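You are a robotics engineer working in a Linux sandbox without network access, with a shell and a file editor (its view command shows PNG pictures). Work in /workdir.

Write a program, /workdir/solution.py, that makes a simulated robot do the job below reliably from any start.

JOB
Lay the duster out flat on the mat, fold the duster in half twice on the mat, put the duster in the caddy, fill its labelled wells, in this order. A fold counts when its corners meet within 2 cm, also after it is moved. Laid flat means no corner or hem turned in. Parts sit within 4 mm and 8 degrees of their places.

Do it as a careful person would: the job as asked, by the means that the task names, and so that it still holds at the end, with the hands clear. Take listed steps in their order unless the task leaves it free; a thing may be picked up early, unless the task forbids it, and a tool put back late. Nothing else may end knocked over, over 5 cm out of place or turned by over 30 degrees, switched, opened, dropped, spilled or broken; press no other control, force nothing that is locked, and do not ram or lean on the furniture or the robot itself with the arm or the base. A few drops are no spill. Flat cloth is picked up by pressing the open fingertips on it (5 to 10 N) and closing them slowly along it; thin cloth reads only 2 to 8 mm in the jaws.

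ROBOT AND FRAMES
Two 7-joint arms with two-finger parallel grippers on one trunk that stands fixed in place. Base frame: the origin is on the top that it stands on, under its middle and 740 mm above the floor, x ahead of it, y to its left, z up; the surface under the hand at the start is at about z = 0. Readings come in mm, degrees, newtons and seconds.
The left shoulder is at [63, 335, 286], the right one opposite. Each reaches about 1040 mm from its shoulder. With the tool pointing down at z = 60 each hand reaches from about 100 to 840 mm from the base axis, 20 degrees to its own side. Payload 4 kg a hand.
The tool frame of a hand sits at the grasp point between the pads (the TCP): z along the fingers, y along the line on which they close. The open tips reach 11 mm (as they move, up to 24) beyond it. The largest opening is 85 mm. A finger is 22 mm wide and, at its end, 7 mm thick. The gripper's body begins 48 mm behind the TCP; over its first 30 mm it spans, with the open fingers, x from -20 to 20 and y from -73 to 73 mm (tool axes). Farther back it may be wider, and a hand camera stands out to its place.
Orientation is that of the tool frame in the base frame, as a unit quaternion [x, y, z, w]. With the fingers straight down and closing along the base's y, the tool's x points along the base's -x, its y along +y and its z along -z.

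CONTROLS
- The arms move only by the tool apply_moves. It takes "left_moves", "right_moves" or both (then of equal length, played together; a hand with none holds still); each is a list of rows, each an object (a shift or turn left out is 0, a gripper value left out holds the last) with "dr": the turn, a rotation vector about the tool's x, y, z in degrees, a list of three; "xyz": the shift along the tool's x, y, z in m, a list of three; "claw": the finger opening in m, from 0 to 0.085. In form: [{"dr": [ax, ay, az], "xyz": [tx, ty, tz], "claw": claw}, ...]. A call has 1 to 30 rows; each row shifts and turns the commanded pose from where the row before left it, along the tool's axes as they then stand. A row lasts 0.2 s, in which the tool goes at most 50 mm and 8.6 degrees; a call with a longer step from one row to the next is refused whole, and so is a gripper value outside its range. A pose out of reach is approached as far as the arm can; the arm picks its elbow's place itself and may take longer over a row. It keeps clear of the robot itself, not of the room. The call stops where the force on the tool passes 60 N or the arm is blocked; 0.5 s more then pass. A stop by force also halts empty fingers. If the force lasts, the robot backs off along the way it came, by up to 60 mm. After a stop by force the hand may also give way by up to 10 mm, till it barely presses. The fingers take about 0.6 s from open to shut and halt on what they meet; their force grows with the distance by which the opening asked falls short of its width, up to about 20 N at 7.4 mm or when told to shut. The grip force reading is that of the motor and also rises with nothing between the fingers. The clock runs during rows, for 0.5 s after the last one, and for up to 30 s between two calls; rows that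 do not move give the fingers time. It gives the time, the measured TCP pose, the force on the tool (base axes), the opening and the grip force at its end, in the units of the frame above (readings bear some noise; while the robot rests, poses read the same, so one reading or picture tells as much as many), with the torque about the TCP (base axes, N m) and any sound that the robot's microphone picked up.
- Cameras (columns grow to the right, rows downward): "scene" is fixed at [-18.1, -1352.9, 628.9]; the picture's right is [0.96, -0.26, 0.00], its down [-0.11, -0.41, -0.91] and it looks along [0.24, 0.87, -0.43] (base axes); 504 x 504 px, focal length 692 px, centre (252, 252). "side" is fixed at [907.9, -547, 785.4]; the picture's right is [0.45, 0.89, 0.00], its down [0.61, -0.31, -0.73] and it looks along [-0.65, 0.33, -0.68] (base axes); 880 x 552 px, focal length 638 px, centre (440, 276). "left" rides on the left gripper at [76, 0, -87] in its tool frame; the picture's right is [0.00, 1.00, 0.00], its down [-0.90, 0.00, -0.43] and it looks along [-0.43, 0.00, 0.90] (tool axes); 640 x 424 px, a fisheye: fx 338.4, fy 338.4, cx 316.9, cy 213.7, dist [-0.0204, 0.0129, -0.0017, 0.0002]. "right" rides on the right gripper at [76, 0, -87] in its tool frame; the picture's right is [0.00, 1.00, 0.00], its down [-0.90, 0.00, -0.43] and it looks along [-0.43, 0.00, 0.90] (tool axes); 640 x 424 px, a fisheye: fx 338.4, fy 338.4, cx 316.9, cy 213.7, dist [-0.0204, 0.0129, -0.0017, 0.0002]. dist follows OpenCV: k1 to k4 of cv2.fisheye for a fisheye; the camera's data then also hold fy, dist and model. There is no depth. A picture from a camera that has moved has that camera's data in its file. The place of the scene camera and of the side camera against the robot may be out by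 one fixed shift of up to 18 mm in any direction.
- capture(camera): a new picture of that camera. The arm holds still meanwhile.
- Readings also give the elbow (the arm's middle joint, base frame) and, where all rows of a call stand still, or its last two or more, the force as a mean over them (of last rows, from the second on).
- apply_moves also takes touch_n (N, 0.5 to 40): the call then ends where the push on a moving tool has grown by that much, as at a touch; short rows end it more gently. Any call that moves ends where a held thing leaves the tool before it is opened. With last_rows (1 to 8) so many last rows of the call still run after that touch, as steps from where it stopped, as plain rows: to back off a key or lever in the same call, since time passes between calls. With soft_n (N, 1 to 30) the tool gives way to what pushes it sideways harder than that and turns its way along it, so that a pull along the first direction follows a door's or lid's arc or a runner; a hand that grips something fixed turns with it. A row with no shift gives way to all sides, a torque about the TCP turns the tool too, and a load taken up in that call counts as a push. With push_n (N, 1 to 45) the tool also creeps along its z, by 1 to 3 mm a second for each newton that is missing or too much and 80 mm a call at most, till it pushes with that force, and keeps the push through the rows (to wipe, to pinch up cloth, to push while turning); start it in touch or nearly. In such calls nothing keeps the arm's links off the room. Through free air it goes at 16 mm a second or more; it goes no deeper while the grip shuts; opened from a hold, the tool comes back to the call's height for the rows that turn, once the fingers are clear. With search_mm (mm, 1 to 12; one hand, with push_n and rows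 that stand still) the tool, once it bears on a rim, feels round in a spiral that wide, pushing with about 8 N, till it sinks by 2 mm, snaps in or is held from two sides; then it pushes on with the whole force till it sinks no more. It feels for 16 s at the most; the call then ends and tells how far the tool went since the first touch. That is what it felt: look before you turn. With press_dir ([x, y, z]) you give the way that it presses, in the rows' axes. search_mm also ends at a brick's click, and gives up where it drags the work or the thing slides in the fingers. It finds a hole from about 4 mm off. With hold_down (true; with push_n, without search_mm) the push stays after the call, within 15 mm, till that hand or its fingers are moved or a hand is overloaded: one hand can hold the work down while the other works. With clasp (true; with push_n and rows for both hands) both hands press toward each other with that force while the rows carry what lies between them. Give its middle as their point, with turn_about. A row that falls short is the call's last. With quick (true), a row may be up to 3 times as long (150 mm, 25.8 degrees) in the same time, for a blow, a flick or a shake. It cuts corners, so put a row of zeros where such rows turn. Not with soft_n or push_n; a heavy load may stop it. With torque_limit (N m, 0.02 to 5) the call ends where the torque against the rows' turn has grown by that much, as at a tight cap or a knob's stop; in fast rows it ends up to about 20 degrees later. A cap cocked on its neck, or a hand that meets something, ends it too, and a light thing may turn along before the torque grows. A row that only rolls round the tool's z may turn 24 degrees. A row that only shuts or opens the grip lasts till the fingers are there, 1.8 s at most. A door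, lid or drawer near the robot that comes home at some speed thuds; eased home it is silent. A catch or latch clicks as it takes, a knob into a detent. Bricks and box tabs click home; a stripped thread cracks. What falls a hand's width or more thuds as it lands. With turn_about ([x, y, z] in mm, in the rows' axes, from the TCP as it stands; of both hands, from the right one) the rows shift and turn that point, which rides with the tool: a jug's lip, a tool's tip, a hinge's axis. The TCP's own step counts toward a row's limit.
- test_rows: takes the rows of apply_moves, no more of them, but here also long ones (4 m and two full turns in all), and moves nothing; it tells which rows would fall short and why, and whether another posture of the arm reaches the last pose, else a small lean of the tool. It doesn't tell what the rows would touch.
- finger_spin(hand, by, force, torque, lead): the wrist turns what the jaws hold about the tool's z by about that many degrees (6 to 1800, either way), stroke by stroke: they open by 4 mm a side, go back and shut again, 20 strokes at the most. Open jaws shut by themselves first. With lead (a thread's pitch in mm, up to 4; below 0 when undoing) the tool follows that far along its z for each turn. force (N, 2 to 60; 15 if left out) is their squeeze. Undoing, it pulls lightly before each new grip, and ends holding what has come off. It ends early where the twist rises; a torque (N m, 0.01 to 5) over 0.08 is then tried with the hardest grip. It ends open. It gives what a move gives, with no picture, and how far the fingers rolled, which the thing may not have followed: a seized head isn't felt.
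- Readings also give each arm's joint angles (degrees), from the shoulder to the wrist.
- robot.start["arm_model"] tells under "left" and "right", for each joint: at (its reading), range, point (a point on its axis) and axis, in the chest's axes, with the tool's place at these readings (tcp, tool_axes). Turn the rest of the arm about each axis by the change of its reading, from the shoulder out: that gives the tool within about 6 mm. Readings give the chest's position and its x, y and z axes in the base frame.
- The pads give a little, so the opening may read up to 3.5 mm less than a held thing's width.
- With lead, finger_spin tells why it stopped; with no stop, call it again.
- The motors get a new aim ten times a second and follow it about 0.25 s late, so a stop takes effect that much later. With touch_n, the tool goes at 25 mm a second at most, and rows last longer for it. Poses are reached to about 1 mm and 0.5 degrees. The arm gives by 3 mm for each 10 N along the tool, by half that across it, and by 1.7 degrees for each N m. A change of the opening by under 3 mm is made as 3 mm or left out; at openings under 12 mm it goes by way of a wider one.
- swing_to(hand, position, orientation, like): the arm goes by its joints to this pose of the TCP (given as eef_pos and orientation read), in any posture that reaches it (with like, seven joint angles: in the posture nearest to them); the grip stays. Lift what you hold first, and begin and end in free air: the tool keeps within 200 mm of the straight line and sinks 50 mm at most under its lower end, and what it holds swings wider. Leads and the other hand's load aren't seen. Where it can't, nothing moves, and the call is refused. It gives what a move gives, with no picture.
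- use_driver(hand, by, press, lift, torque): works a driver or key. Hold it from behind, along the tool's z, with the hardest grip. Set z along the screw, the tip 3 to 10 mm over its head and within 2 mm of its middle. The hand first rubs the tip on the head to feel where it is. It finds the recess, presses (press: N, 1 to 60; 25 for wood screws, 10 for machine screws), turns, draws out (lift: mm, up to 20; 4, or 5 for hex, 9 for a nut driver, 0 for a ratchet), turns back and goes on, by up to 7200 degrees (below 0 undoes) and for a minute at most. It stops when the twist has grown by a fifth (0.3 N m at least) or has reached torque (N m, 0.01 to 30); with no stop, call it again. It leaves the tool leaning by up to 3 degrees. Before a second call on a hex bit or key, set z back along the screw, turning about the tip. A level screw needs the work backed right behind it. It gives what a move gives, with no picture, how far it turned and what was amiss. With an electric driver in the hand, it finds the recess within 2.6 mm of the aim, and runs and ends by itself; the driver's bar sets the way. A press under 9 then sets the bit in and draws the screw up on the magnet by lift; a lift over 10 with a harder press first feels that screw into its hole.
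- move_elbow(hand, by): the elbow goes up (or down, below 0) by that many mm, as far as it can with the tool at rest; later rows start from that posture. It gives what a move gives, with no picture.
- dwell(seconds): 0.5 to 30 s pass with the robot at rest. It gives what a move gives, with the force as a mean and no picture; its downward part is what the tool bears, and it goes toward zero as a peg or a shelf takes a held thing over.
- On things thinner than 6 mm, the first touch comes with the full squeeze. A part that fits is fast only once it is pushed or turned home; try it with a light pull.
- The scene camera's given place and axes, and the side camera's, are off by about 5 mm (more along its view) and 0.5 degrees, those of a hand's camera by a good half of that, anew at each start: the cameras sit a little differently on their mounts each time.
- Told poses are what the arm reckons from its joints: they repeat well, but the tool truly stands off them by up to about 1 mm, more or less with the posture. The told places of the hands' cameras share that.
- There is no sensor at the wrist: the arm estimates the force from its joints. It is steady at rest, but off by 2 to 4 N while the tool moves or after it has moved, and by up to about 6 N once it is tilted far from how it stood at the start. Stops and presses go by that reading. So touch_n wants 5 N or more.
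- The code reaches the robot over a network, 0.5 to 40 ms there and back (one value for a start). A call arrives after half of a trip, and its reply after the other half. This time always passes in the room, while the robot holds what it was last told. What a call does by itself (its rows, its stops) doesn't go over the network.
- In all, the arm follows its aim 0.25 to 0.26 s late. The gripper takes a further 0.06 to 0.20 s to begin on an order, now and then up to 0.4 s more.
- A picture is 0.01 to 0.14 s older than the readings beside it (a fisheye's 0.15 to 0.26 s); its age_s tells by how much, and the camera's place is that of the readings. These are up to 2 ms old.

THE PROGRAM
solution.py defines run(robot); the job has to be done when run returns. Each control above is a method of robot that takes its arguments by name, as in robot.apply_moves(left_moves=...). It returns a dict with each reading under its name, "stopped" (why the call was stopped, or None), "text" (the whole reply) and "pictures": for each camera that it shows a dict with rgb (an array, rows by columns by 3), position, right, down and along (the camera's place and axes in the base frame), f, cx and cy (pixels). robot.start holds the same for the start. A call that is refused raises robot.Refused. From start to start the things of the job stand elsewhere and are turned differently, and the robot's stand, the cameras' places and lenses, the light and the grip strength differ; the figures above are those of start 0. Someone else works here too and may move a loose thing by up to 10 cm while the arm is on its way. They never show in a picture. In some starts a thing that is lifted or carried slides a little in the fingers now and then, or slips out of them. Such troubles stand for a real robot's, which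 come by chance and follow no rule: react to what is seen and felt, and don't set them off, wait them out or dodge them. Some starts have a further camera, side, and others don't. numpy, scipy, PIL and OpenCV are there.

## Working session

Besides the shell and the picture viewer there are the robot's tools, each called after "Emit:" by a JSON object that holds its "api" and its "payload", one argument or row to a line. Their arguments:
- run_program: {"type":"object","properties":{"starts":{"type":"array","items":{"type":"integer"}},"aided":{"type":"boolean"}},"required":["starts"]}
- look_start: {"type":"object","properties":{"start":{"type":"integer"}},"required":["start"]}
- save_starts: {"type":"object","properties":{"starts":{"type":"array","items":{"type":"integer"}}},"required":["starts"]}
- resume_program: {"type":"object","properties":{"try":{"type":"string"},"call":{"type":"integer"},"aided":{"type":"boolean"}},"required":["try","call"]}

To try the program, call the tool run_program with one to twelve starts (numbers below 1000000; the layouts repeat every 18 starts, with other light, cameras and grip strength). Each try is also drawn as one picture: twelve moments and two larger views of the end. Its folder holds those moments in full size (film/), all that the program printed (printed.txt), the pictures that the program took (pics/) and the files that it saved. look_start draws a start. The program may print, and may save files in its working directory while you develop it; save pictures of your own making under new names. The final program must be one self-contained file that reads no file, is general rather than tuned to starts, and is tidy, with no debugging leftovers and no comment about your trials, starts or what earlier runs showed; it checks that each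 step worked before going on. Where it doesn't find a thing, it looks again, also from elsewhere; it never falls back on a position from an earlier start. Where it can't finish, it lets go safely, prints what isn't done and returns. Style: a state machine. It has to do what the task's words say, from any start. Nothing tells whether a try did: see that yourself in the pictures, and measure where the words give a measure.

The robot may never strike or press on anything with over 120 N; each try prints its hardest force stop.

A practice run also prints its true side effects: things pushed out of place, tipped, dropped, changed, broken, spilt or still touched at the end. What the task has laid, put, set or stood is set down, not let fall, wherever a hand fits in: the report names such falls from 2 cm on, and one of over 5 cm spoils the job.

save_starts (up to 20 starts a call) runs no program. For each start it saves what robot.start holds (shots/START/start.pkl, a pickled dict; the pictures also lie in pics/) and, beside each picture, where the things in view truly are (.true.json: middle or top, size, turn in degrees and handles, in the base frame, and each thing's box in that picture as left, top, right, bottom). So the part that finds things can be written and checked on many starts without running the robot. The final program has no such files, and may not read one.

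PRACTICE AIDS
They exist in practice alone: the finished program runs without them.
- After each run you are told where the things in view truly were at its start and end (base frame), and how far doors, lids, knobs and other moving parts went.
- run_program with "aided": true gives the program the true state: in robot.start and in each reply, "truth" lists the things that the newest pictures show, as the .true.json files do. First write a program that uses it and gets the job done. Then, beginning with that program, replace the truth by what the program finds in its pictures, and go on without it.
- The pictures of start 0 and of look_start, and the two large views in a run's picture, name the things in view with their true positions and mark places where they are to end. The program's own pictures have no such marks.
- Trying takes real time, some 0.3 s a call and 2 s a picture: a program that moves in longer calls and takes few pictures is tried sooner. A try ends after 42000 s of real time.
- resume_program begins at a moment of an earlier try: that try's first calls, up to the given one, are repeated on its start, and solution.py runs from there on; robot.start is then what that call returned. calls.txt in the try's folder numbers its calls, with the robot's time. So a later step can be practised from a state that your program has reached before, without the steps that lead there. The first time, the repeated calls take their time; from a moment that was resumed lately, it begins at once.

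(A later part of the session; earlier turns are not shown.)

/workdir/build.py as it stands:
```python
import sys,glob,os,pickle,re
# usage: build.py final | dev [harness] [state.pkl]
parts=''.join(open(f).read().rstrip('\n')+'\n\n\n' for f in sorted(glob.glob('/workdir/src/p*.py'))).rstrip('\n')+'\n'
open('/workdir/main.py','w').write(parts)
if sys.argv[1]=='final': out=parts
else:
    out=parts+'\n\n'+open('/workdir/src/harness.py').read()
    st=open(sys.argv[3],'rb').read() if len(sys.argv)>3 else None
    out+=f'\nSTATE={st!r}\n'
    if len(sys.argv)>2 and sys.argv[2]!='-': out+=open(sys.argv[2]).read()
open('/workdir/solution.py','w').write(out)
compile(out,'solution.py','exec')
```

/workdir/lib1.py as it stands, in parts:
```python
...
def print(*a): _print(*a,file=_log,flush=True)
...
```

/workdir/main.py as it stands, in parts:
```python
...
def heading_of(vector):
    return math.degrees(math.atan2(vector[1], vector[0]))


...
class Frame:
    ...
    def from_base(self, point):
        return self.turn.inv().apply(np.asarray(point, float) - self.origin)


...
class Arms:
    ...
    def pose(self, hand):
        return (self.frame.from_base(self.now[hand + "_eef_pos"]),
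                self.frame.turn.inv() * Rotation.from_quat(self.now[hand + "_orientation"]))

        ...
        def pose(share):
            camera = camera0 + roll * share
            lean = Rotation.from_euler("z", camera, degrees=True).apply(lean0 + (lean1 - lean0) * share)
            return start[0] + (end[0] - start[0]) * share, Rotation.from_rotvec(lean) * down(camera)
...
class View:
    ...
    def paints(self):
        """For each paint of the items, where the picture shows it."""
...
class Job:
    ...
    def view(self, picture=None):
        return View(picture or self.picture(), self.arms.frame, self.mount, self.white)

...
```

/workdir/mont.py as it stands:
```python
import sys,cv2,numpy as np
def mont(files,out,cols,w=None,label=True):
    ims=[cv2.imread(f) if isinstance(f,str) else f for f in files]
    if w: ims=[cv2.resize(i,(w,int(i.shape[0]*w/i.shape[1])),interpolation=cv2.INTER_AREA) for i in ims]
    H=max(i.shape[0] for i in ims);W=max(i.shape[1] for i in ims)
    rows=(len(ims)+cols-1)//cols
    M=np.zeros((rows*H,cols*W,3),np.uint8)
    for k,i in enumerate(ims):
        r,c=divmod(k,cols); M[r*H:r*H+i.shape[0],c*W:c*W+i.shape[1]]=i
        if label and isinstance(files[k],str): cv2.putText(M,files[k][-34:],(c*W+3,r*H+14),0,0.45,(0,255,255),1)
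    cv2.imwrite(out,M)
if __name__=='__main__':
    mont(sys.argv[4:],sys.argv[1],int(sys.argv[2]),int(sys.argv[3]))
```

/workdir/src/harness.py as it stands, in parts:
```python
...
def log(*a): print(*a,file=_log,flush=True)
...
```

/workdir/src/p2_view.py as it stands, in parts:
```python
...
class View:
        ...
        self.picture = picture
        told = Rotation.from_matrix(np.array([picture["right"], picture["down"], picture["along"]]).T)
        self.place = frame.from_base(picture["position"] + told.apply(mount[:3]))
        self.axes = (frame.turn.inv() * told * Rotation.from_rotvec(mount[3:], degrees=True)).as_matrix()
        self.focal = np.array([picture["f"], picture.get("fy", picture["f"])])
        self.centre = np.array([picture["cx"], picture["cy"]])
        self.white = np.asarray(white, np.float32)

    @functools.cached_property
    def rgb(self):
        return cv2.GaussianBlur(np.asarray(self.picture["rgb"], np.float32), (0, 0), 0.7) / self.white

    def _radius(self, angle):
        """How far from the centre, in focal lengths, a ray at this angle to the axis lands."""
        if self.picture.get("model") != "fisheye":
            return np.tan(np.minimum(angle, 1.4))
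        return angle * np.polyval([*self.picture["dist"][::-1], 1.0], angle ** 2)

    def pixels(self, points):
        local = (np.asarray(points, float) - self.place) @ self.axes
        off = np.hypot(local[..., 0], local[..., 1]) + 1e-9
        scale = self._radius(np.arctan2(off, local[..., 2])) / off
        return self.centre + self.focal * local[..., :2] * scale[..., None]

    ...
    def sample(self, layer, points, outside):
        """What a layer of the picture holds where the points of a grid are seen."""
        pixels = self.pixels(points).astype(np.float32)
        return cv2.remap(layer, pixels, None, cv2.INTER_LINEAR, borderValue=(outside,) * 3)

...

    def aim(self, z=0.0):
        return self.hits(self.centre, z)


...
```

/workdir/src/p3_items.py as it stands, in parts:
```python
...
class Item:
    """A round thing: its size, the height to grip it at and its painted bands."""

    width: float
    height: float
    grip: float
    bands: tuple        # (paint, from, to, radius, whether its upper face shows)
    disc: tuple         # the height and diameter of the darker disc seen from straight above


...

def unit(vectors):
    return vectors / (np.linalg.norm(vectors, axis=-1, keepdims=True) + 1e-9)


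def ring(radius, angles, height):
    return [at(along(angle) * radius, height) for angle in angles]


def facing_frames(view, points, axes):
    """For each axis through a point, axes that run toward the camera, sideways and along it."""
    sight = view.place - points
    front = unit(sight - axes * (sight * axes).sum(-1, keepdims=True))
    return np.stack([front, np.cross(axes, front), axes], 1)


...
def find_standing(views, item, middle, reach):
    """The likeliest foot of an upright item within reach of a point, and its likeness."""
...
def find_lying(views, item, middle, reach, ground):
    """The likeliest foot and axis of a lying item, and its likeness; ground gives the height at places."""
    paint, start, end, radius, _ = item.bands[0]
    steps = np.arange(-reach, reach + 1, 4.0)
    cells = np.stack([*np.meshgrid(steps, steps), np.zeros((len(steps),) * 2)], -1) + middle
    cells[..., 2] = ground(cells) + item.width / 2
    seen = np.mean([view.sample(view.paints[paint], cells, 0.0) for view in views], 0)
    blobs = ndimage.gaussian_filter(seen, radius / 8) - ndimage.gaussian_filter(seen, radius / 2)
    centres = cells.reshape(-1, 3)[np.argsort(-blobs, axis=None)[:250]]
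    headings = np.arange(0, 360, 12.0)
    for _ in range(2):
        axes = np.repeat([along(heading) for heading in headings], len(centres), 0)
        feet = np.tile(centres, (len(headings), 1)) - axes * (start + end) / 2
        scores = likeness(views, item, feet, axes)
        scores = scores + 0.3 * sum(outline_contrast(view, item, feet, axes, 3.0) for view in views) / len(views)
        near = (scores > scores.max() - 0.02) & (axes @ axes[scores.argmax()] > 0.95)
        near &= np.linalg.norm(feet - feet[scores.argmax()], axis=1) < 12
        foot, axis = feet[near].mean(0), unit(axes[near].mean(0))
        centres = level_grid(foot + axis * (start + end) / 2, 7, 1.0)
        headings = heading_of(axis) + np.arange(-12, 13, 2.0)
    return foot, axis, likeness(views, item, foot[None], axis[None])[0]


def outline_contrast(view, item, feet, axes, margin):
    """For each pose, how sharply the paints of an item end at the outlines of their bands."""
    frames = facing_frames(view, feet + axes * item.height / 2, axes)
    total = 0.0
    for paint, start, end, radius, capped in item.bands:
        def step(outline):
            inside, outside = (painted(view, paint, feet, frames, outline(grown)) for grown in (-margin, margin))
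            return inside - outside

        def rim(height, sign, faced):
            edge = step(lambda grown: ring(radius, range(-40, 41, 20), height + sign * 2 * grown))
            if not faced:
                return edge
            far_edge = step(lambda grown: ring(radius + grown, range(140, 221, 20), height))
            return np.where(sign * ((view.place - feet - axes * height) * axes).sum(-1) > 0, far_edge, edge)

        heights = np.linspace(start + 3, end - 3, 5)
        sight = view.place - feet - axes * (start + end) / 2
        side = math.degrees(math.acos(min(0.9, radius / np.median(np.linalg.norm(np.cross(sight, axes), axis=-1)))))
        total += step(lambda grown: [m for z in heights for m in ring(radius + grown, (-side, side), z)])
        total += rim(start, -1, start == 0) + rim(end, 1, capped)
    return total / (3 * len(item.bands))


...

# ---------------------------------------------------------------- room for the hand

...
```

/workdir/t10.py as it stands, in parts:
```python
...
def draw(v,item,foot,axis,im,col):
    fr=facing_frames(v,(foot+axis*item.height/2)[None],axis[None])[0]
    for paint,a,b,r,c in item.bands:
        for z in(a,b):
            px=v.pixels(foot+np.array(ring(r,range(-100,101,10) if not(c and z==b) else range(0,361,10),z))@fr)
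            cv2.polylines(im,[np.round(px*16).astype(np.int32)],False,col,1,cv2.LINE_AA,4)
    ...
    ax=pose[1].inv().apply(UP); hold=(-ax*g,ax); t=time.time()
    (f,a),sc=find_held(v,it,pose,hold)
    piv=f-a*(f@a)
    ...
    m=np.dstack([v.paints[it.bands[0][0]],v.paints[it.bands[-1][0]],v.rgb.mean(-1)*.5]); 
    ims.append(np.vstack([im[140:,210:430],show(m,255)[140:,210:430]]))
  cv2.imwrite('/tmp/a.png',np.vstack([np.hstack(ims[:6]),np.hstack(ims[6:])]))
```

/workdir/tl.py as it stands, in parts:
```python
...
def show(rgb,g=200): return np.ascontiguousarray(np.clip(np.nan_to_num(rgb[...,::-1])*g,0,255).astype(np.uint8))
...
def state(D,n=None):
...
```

View /tmp/a.png

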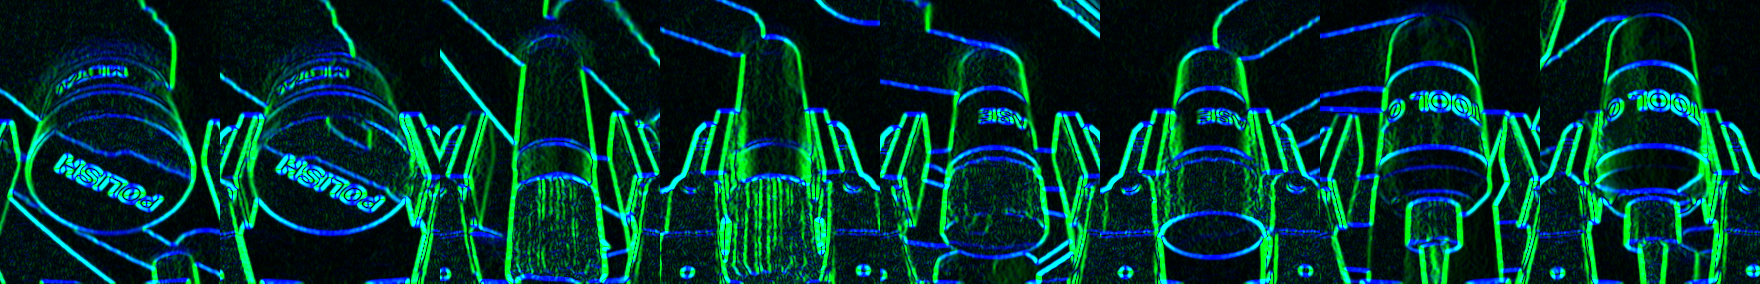

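```bash
cd /workdir && python - <<'E'
p='src/p3_items.py'; s=open(p).read()
old=s[s.index("def outline_contrast"):s.index("# ---------------------------------------------------------------- room")]
s=s.replace(old,'''def edge_match(view, item, feet, axes, blur):
    """For each pose of an item that runs up and down in the picture, how well edges lie on its outline."""
    level, upright = (cv2.GaussianBlur(edges, (0, 0), blur) for edges in view.edges)
    frames = facing_frames(view, feet, axes)

    def found(edges, marks):
        return view.sample(edges, feet[:, None] + np.array(marks) @ frames, 0.0).mean(1)

    distance = np.median(np.linalg.norm(np.cross(view.place - feet, axes), axis=-1))
    flank = math.degrees(math.acos(min(0.9, item.width / 2 / distance)))
    sides = [mark for (low, radius), (high, upper) in zip(item.rings, item.rings[1:]) if abs(upper - radius) < 2
             for z in np.arange(low + 2, high - 1, 4) for mark in ring(radius, (-flank, flank), z)]
    total = 2 * found(upright, sides)
    for height, radius in item.rings:
        total += found(level, ring(radius, range(-48, 49, 8), height))
    for sign, (height, radius) in ((-1, item.rings[0]), (1, item.rings[-1])):
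        faced = sign * ((view.place - feet - axes * height) * axes).sum(-1) > 0
        total += faced * found(level, ring(radius, range(132, 229, 8), height))
    return total / (len(item.rings) + 3)


def find_held(view, item, pose, hold):
    """How an item sits between the fingers now, given how it sat: its foot and axis in the tool frame."""
    place, rot = pose
    foot, axis = hold
    pivot = foot - axis * (foot @ axis)
    ways = np.array([np.cross([0, 1, 0], axis), -axis])
    best = np.array([0.0, 8.0, 0.0])
    for pitch, counts, blur in ((1.5, (8, 14, 16), 2.2), (0.4, (8, 14, 8), 0.6)):
        ranges = [np.arange(-count, count + 1) * pitch * scale for count, scale in zip(counts, (1, 1, 1.4))]
        changes = np.stack(np.meshgrid(*ranges), -1).reshape(-1, 3) + best
        turns = Rotation.from_euler("y", changes[:, 2:], degrees=True)
        feet, axes = pivot + turns.apply(foot - pivot) + changes[:, :2] @ ways, turns.apply(axis)
        scores = edge_match(view, item, place + rot.apply(feet), rot.apply(axes), blur)
        chosen = np.argmax(scores - np.abs(changes) @ [0.006, 0.001, 0.001])
        best = changes[chosen]
    return feet[chosen], axes[chosen]


''')
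s=s.replace('''        scores = scores + 0.3 * sum(outline_contrast(view, item, feet, axes, 3.0) for view in views) / len(views)\n''','')
old=s[s.index("    disc: tuple"):s.index("def unit")]
s=s.replace(old,'''    rings: tuple        # (height, radius) of its ends and of the edges between its colours


ITEMS = {
    "polish": Item(52, 46, 38, (("blue", 6, 46, 26, True),),
                   ((5.5, 25.5), (31, 25.5), (33, 26), (46, 26))),
    "grease": Item(30, 80, 54, (("green", 0, 28, 14, False), ("dark", 61, 80, 15, True)),
                   ((0.5, 14), (29, 14), (58, 14), (61, 15), (80, 15))),
    "brush": Item(26, 106, 66, (("wood", 0, 66, 13, False), ("dark", 79, 106, 12.5, True)),
                  ((0, 13), (66.5, 13), (79.5, 12.6), (104, 12.6))),
    "oil": Item(35, 108, 62, (("red", 29, 62, 17.5, False), ("red", 75, 89, 7, True)),
                ((0, 17.5), (29, 17.7), (62.5, 17.7), (75, 7), (89, 7))),
}


''')
open(p,'w').write(s)
p='src/p2_view.py'; s=open(p).read()
s=s.replace('''    def aim(self''','''    @functools.cached_property
    def edges(self):
        """How clear an edge, from 0 to 1, runs across the picture at each pixel, and up and down it."""
        tones = np.log(self.rgb + 0.1)
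        slopes = (ndimage.gaussian_filter(tones, (1, 1, 0), order=order) for order in ((1, 0, 0), (0, 1, 0)))
        return [np.tanh(np.linalg.norm(slope, axis=-1) / 0.16) for slope in slopes]

    def aim(self''')
open(p,'w').write(s)
s=open('t10.py').read()
s=s.replace("(f,a),sc=find_held(v,it,pose,hold)","f,a=find_held(v,it,pose,hold); sc=edge_match(v,it,(pose[0]+pose[1].apply(f))[None],pose[1].apply(a)[None],.6)[0]")
s=s.replace("for paint,a,b,r,c in item.bands:\n        for z in(a,b):","for z,r in item.rings:\n        for c,b in((1,item.rings[-1][0]),):")
s=s.replace("ims.append(np.vstack([im[140:,210:430],show(m,255)[140:,210:430]]))","ims.append(im[140:,210:430])")
open('t10.py','w').write(s)
E
python build.py dev; python t10.py
cat > t13.py <<'E'
from tl import *
s=state('runs/075_start3'); vs=[s.view(k) for k in(46,48,50)]
print('truth',s.frame.from_base([282,-371,15]))
for n,it in ITEMS.items():
    t=time.time(); a=find_standing(vs,it,np.array([330.,40,0]),320); t1=time.time()
    b=find_lying(vs,it,np.array([330.,40,0]),380,lambda c:0); print(n,a[0],round(a[1],2),'| lying',b[0]+b[1]*it.height/2,round(heading_of(b[1])),round(b[2],2),round(t1-t,1),round(time.time()-t1,1))
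E
python t13.py
```

```text
polish pose [312.6   96.78  37.86] foot [-0.75  0.04 39.2 ] d [-0.73  0.    1.2 ] piv [-1.11  0.    0.01] tilt -0.6 0.49 0.3
polish pose [590.33 305.19  52.66] foot [ 0.13 -0.09 38.09] d [ 0.25 -0.    0.1 ] piv [-0.4  -0.    0.01] tilt -1.0 0.57 0.3
brush pose [282.25 -28.37  65.56] foot [16.87  0.09 66.95] d [5.46 0.   1.94] piv [-0.83  0.    0.22] tilt -4.9 0.58 0.3
brush pose [519.35 305.57  79.54] foot [10.86 -0.12 65.2 ] d [-0.62 -0.    0.21] piv [ 0. -0. -0.] tilt 0.6 0.49 0.3
grease pose [ 325.11 -100.94   53.72] foot [ 9.99 -0.18 52.77] d [ 0.74  0.   -0.43] piv [ 0.79  0.   -0.14] tilt 0.0 0.64 0.3
grease pose [447.21 304.93  69.43] foot [10.47 -0.02 52.68] d [ 1.38  0.   -0.55] piv [ 0.4   0.   -0.08] tilt -1.1 0.65 0.3
oil pose [ 283.53 -187.98   60.96] foot [22.88  0.14 57.25] d [ 1.26 -0.   -0.86] piv [-1.27  0.    0.54] tilt -2.7 0.66 0.3
oil pose [375.48 305.43  74.61] foot [21.42  0.18 58.24] d [ 0.46  0.   -0.1 ] piv [-1.67  0.    0.67] tilt -2.1 0.63 0.3
brush pose [446.25 305.26  80.82] foot [-34.43   0.09  48.48] d [-34.1   -0.01 -17.52] piv [-0.32  0.   -0.23] tilt 34.7 0.69 0.3
polish pose [344.75 178.55  38.41] foot [ 1.03  0.14 39.19] d [0.78 0.   1.19] piv [ 0.39 -0.   -0.01] tilt -0.6 0.59 0.2
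polish pose [430.2  209.04  37.24] foot [ 2.91  0.03 36.98] d [ 2.59 -0.   -1.02] piv [ 2.6  -0.   -0.02] tilt 0.0 0.57 0.2
polish pose [589.88 305.17  51.28] foot [ 2.17  0.02 37.79] d [ 2.08 -0.   -0.21] piv [ 1.8  -0.   -0.02] tilt -0.4 0.6 0.2Traceback (most recent call last):
  File "/workdir/t13.py", line 2, in <module>
    s=state('runs/075_start3'); vs=[s.view(k) for k in(46,48,50)]
                                    ~~~~~~^^^
  File "/workdir/tl.py", line 27, in <lambda>
    s.view=lambda n,cam='right': View(pic(f'{D}/pics/{n:03d}_{cam}.png'),s.frame,s.mount if cam=='right' else np.zeros(6),s.white)
                                      ~~~^^^^^^^^^^^^^^^^^^^^^^^^^^^^^^^
  File "/workdir/tl.py", line 8, in pic
    f=f.rsplit('.',1)[0]; c=json.load(open(f+'.json')); c['rgb']=cv2.imread(f+'.png')[...,::-1].copy(); return c
                                      ~~~~^^^^^^^^^^^
FileNotFoundError: [Errno 2] No such file or directory: 'runs/075_start3/pics/050_right.json'
```

View /tmp/a.png

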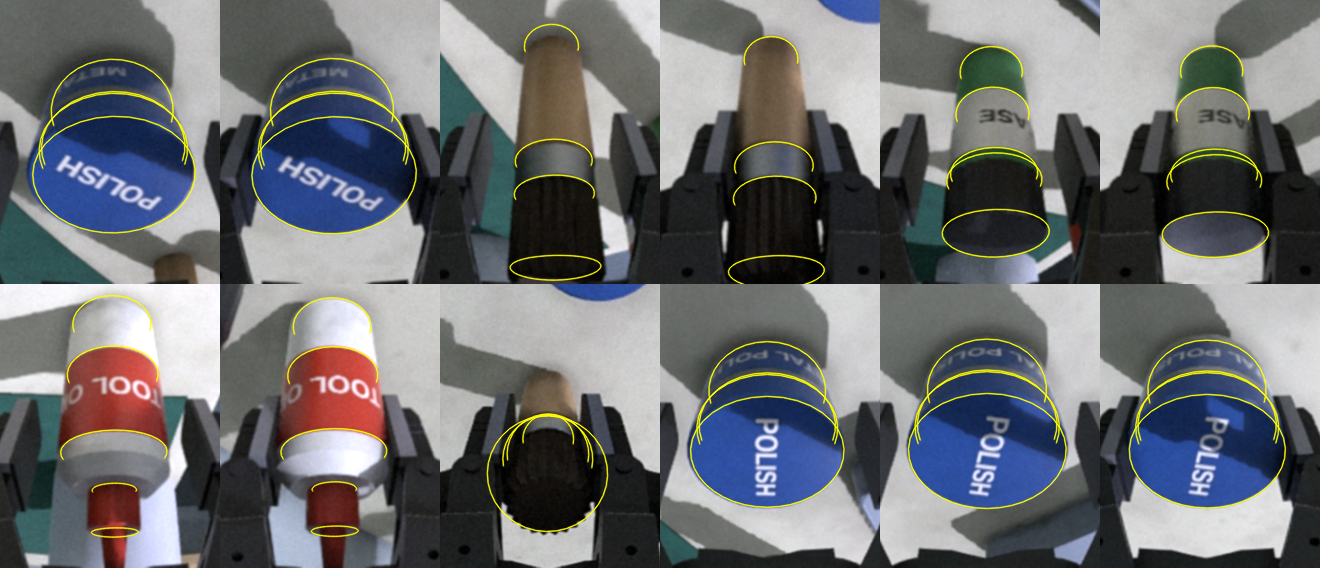

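```bash
cd /workdir && python - <<'E'
p='src/p3_items.py'; s=open(p).read()
s=s.replace('''    return total / (len(item.rings) + 3)
''','''    paint, start, end, radius, _ = item.bands[0]
    face = [mark for z in np.linspace(start + 3, end - 3, 6) for mark in ring(radius, (-25, 25), z)]
    aslant = np.linalg.norm(np.cross(unit(view.place - feet - axes * item.grip), axes), axis=-1)
    return (total / (len(item.rings) + 3) + 0.15 * found(view.paints[paint], face)) * np.minimum(aslant / 0.2, 1)
''')
s=s.replace("((1.5, (8, 14, 16), 2.2)","((1.5, (8, 12, 14), 2.2)").replace("best = np.array([0.0, 8.0, 0.0])","best = np.array([0.0, 9.0, 0.0])")
open(p,'w').write(s)
E
python build.py dev; python t10.py | cut -c1-150; ls runs/075_start3/pics | grep right.png | tail -4 | tr '\n' ' '; sed -i 's/(46,48,50)/(45,48,51)/' t13.py; python t13.py
```

```text
polish pose [312.6   96.78  37.86] foot [-1.43  0.04 39.9 ] d [-1.41  0.    1.9 ] piv [-1.5  0.   0. ] tilt -0.1 0.56 0.2
polish pose [590.33 305.19  52.66] foot [-0.27 -0.09 38.79] d [-0.15 -0.    0.79] piv [-0.81 -0.    0.01] tilt -1.0 0.62 0.2
brush pose [282.25 -28.37  65.56] foot [ 9.81  0.1  70.22] d [-1.6   0.01  5.21] piv [-4.96  0.    1.06] tilt -2.1 0.73 0.3
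brush pose [519.35 305.57  79.54] foot [10.92 -0.12 64.99] d [-0.55  0.   -0.01] piv [ 0.1  -0.   -0.02] tilt 0.6 0.64 0.3
grease pose [ 325.11 -100.94   53.72] foot [ 9.98 -0.18 52.67] d [ 0.72  0.   -0.53] piv [ 0.79  0.   -0.14] tilt 0.0 0.78 0.2
grease pose [447.21 304.93  69.43] foot [10.13 -0.02 53.04] d [ 1.04  0.   -0.19] piv [-0.  0. -0.] tilt -1.1 0.8 0.3
oil pose [ 283.53 -187.98   60.96] foot [22.19  0.14 57.43] d [ 0.57 -0.   -0.68] piv [-1.37  0.    0.57] tilt -2.1 0.79 0.2
oil pose [375.48 305.43  74.61] foot [21.05  0.18 58.7 ] d [0.09 0.   0.35] piv [-2.15  0.    0.86] tilt -2.1 0.76 0.2
brush pose [446.25 305.26  80.82] foot [-29.79   0.1   58.68] d [-29.46   0.    -7.32] piv [1.1  0.   0.59] tilt 27.7 0.65 0.3
polish pose [344.75 178.55  38.41] foot [ 0.26  0.15 39.5 ] d [0.01 0.01 1.5 ] piv [-0. -0. -0.] tilt 0.0 0.65 0.2
polish pose [430.2  209.04  37.24] foot [ 2.91  0.03 36.88] d [ 2.59 -0.   -1.12] piv [ 2.6  -0.   -0.02] tilt 0.0 0.62 0.2
polish pose [589.88 305.17  51.28] foot [ 2.17  0.02 38.09] d [2.08 0.   0.09] piv [ 1.8  -0.   -0.02] tilt -0.4 0.66 0.3
046_right.png 048_right.png 051_right.png 053_right.png Traceback (most recent call last):
  File "/workdir/t13.py", line 2, in <module>
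    s=state('runs/075_start3'); vs=[s.view(k) for k in(45,48,51)]
                                    ~~~~~~^^^
  File "/workdir/tl.py", line 27, in <lambda>
    s.view=lambda n,cam='right': View(pic(f'{D}/pics/{n:03d}_{cam}.png'),s.frame,s.mount if cam=='right' else np.zeros(6),s.white)
                                      ~~~^^^^^^^^^^^^^^^^^^^^^^^^^^^^^^^
  File "/workdir/tl.py", line 8, in pic
    f=f.rsplit('.',1)[0]; c=json.load(open(f+'.json')); c['rgb']=cv2.imread(f+'.png')[...,::-1].copy(); return c
                                      ~~~~^^^^^^^^^^^
FileNotFoundError: [Errno 2] No such file or directory: 'runs/075_start3/pics/045_right.json'
```

View /tmp/a.png

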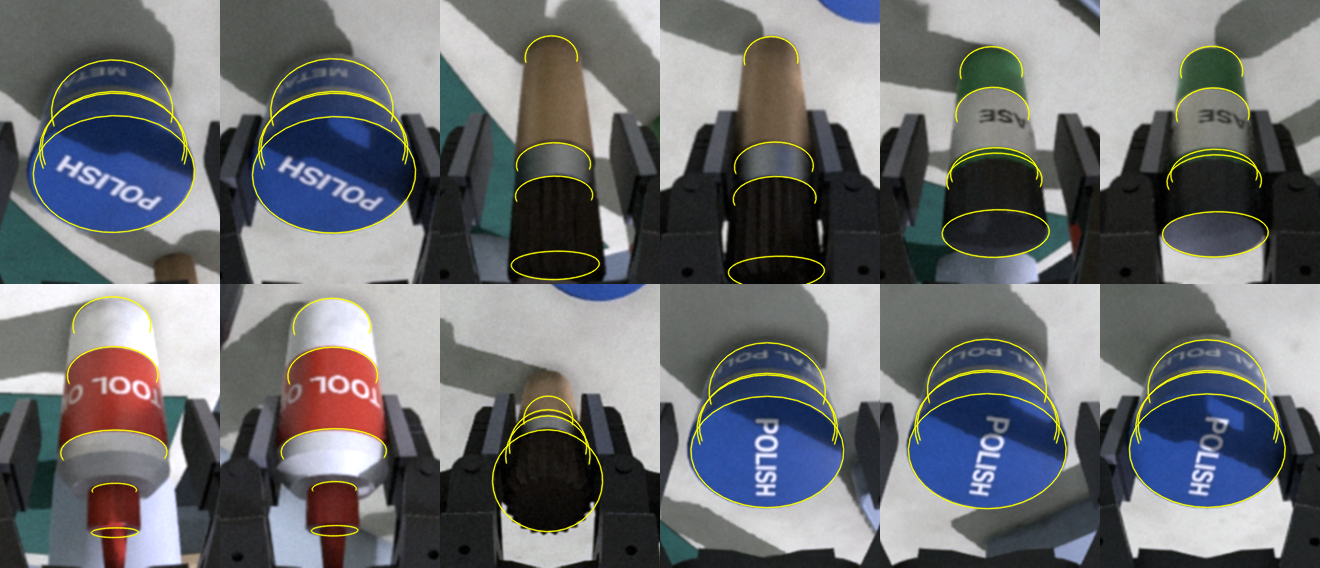

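```bash
cd /workdir && python - <<'E'
p='src/p3_items.py'; s=open(p).read()
old=s[s.index("    face = [mark for z in np.linspace(start + 3"):s.index("def find_held")]
s=s.replace(old,'''    within, beyond = (found(view.paints[paint], [mark for z in heights for mark in ring(radius, (-25, 25), z)])
                      for heights in (np.linspace(start + 3, end - 3, 6), [start - 7, start - 14]))
    aslant = np.linalg.norm(np.cross(unit(view.place - feet - axes * item.grip), axes), axis=-1)
    return (total / (len(item.rings) + 3) + 0.15 * within - 0.3 * beyond) * np.minimum(aslant / 0.2, 1)


''')
open(p,'w').write(s)
E
python build.py dev; python t10.py | cut -c1-150;  sed -i 's/(45,48,51)/(46,48,51)/' t13.py; python t13.py
```

```text
polish pose [312.6   96.78  37.86] foot [-1.43  0.04 39.9 ] d [-1.41  0.    1.9 ] piv [-1.5  0.   0. ] tilt -0.1 0.56 0.3
polish pose [590.33 305.19  52.66] foot [-0.27 -0.09 38.79] d [-0.15 -0.    0.79] piv [-0.81 -0.    0.01] tilt -1.0 0.62 0.3
brush pose [282.25 -28.37  65.56] foot [ 9.81  0.1  70.22] d [-1.6   0.01  5.21] piv [-4.96  0.    1.06] tilt -2.1 0.73 0.3
brush pose [519.35 305.57  79.54] foot [10.92 -0.12 64.99] d [-0.55  0.   -0.01] piv [ 0.1  -0.   -0.02] tilt 0.6 0.64 0.3
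grease pose [ 325.11 -100.94   53.72] foot [ 9.98 -0.18 52.67] d [ 0.72  0.   -0.53] piv [ 0.79  0.   -0.14] tilt 0.0 0.78 0.3
grease pose [447.21 304.93  69.43] foot [10.13 -0.02 53.04] d [ 1.04  0.   -0.19] piv [-0.  0. -0.] tilt -1.1 0.8 0.3
oil pose [ 283.53 -187.98   60.96] foot [22.19  0.14 57.43] d [ 0.57 -0.   -0.68] piv [-1.37  0.    0.57] tilt -2.1 0.79 0.3
oil pose [375.48 305.43  74.61] foot [21.05  0.18 58.7 ] d [0.09 0.   0.35] piv [-2.15  0.    0.86] tilt -2.1 0.76 0.3
brush pose [446.25 305.26  80.82] foot [-24.42   0.12  78.75] d [-24.09   0.02  12.75] piv [-5.29 -0.   -1.26] tilt 13.2 0.76 0.3
polish pose [344.75 178.55  38.41] foot [ 0.26  0.15 39.5 ] d [0.01 0.01 1.5 ] piv [-0. -0. -0.] tilt 0.0 0.65 0.2
polish pose [430.2  209.04  37.24] foot [ 2.91  0.03 36.88] d [ 2.59 -0.   -1.12] piv [ 2.6  -0.   -0.02] tilt 0.0 0.62 0.2
polish pose [589.88 305.17  51.28] foot [ 2.17  0.02 38.09] d [2.08 0.   0.09] piv [ 1.8  -0.   -0.02] tilt -0.4 0.66 0.2
truth [311.42 -65.38  15.  ]
polish [589.45 307.46   0.  ] 0.49 | lying [578.91 306.29  26.  ] 26 0.65 0.3 0.1
grease [453.77  83.7    0.  ] 0.16 | lying [310.41 -65.68  15.  ] 73 0.67 0.4 0.2
brush [518.43 305.66   0.  ] 0.54 | lying [518.56 306.24  13.  ] 55 0.36 0.4 0.2
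oil [ 303.12 -184.61    0.  ] 0.42 | lying [ 292.04 -197.62   17.5 ] -134 0.28 0.4 0.2
```

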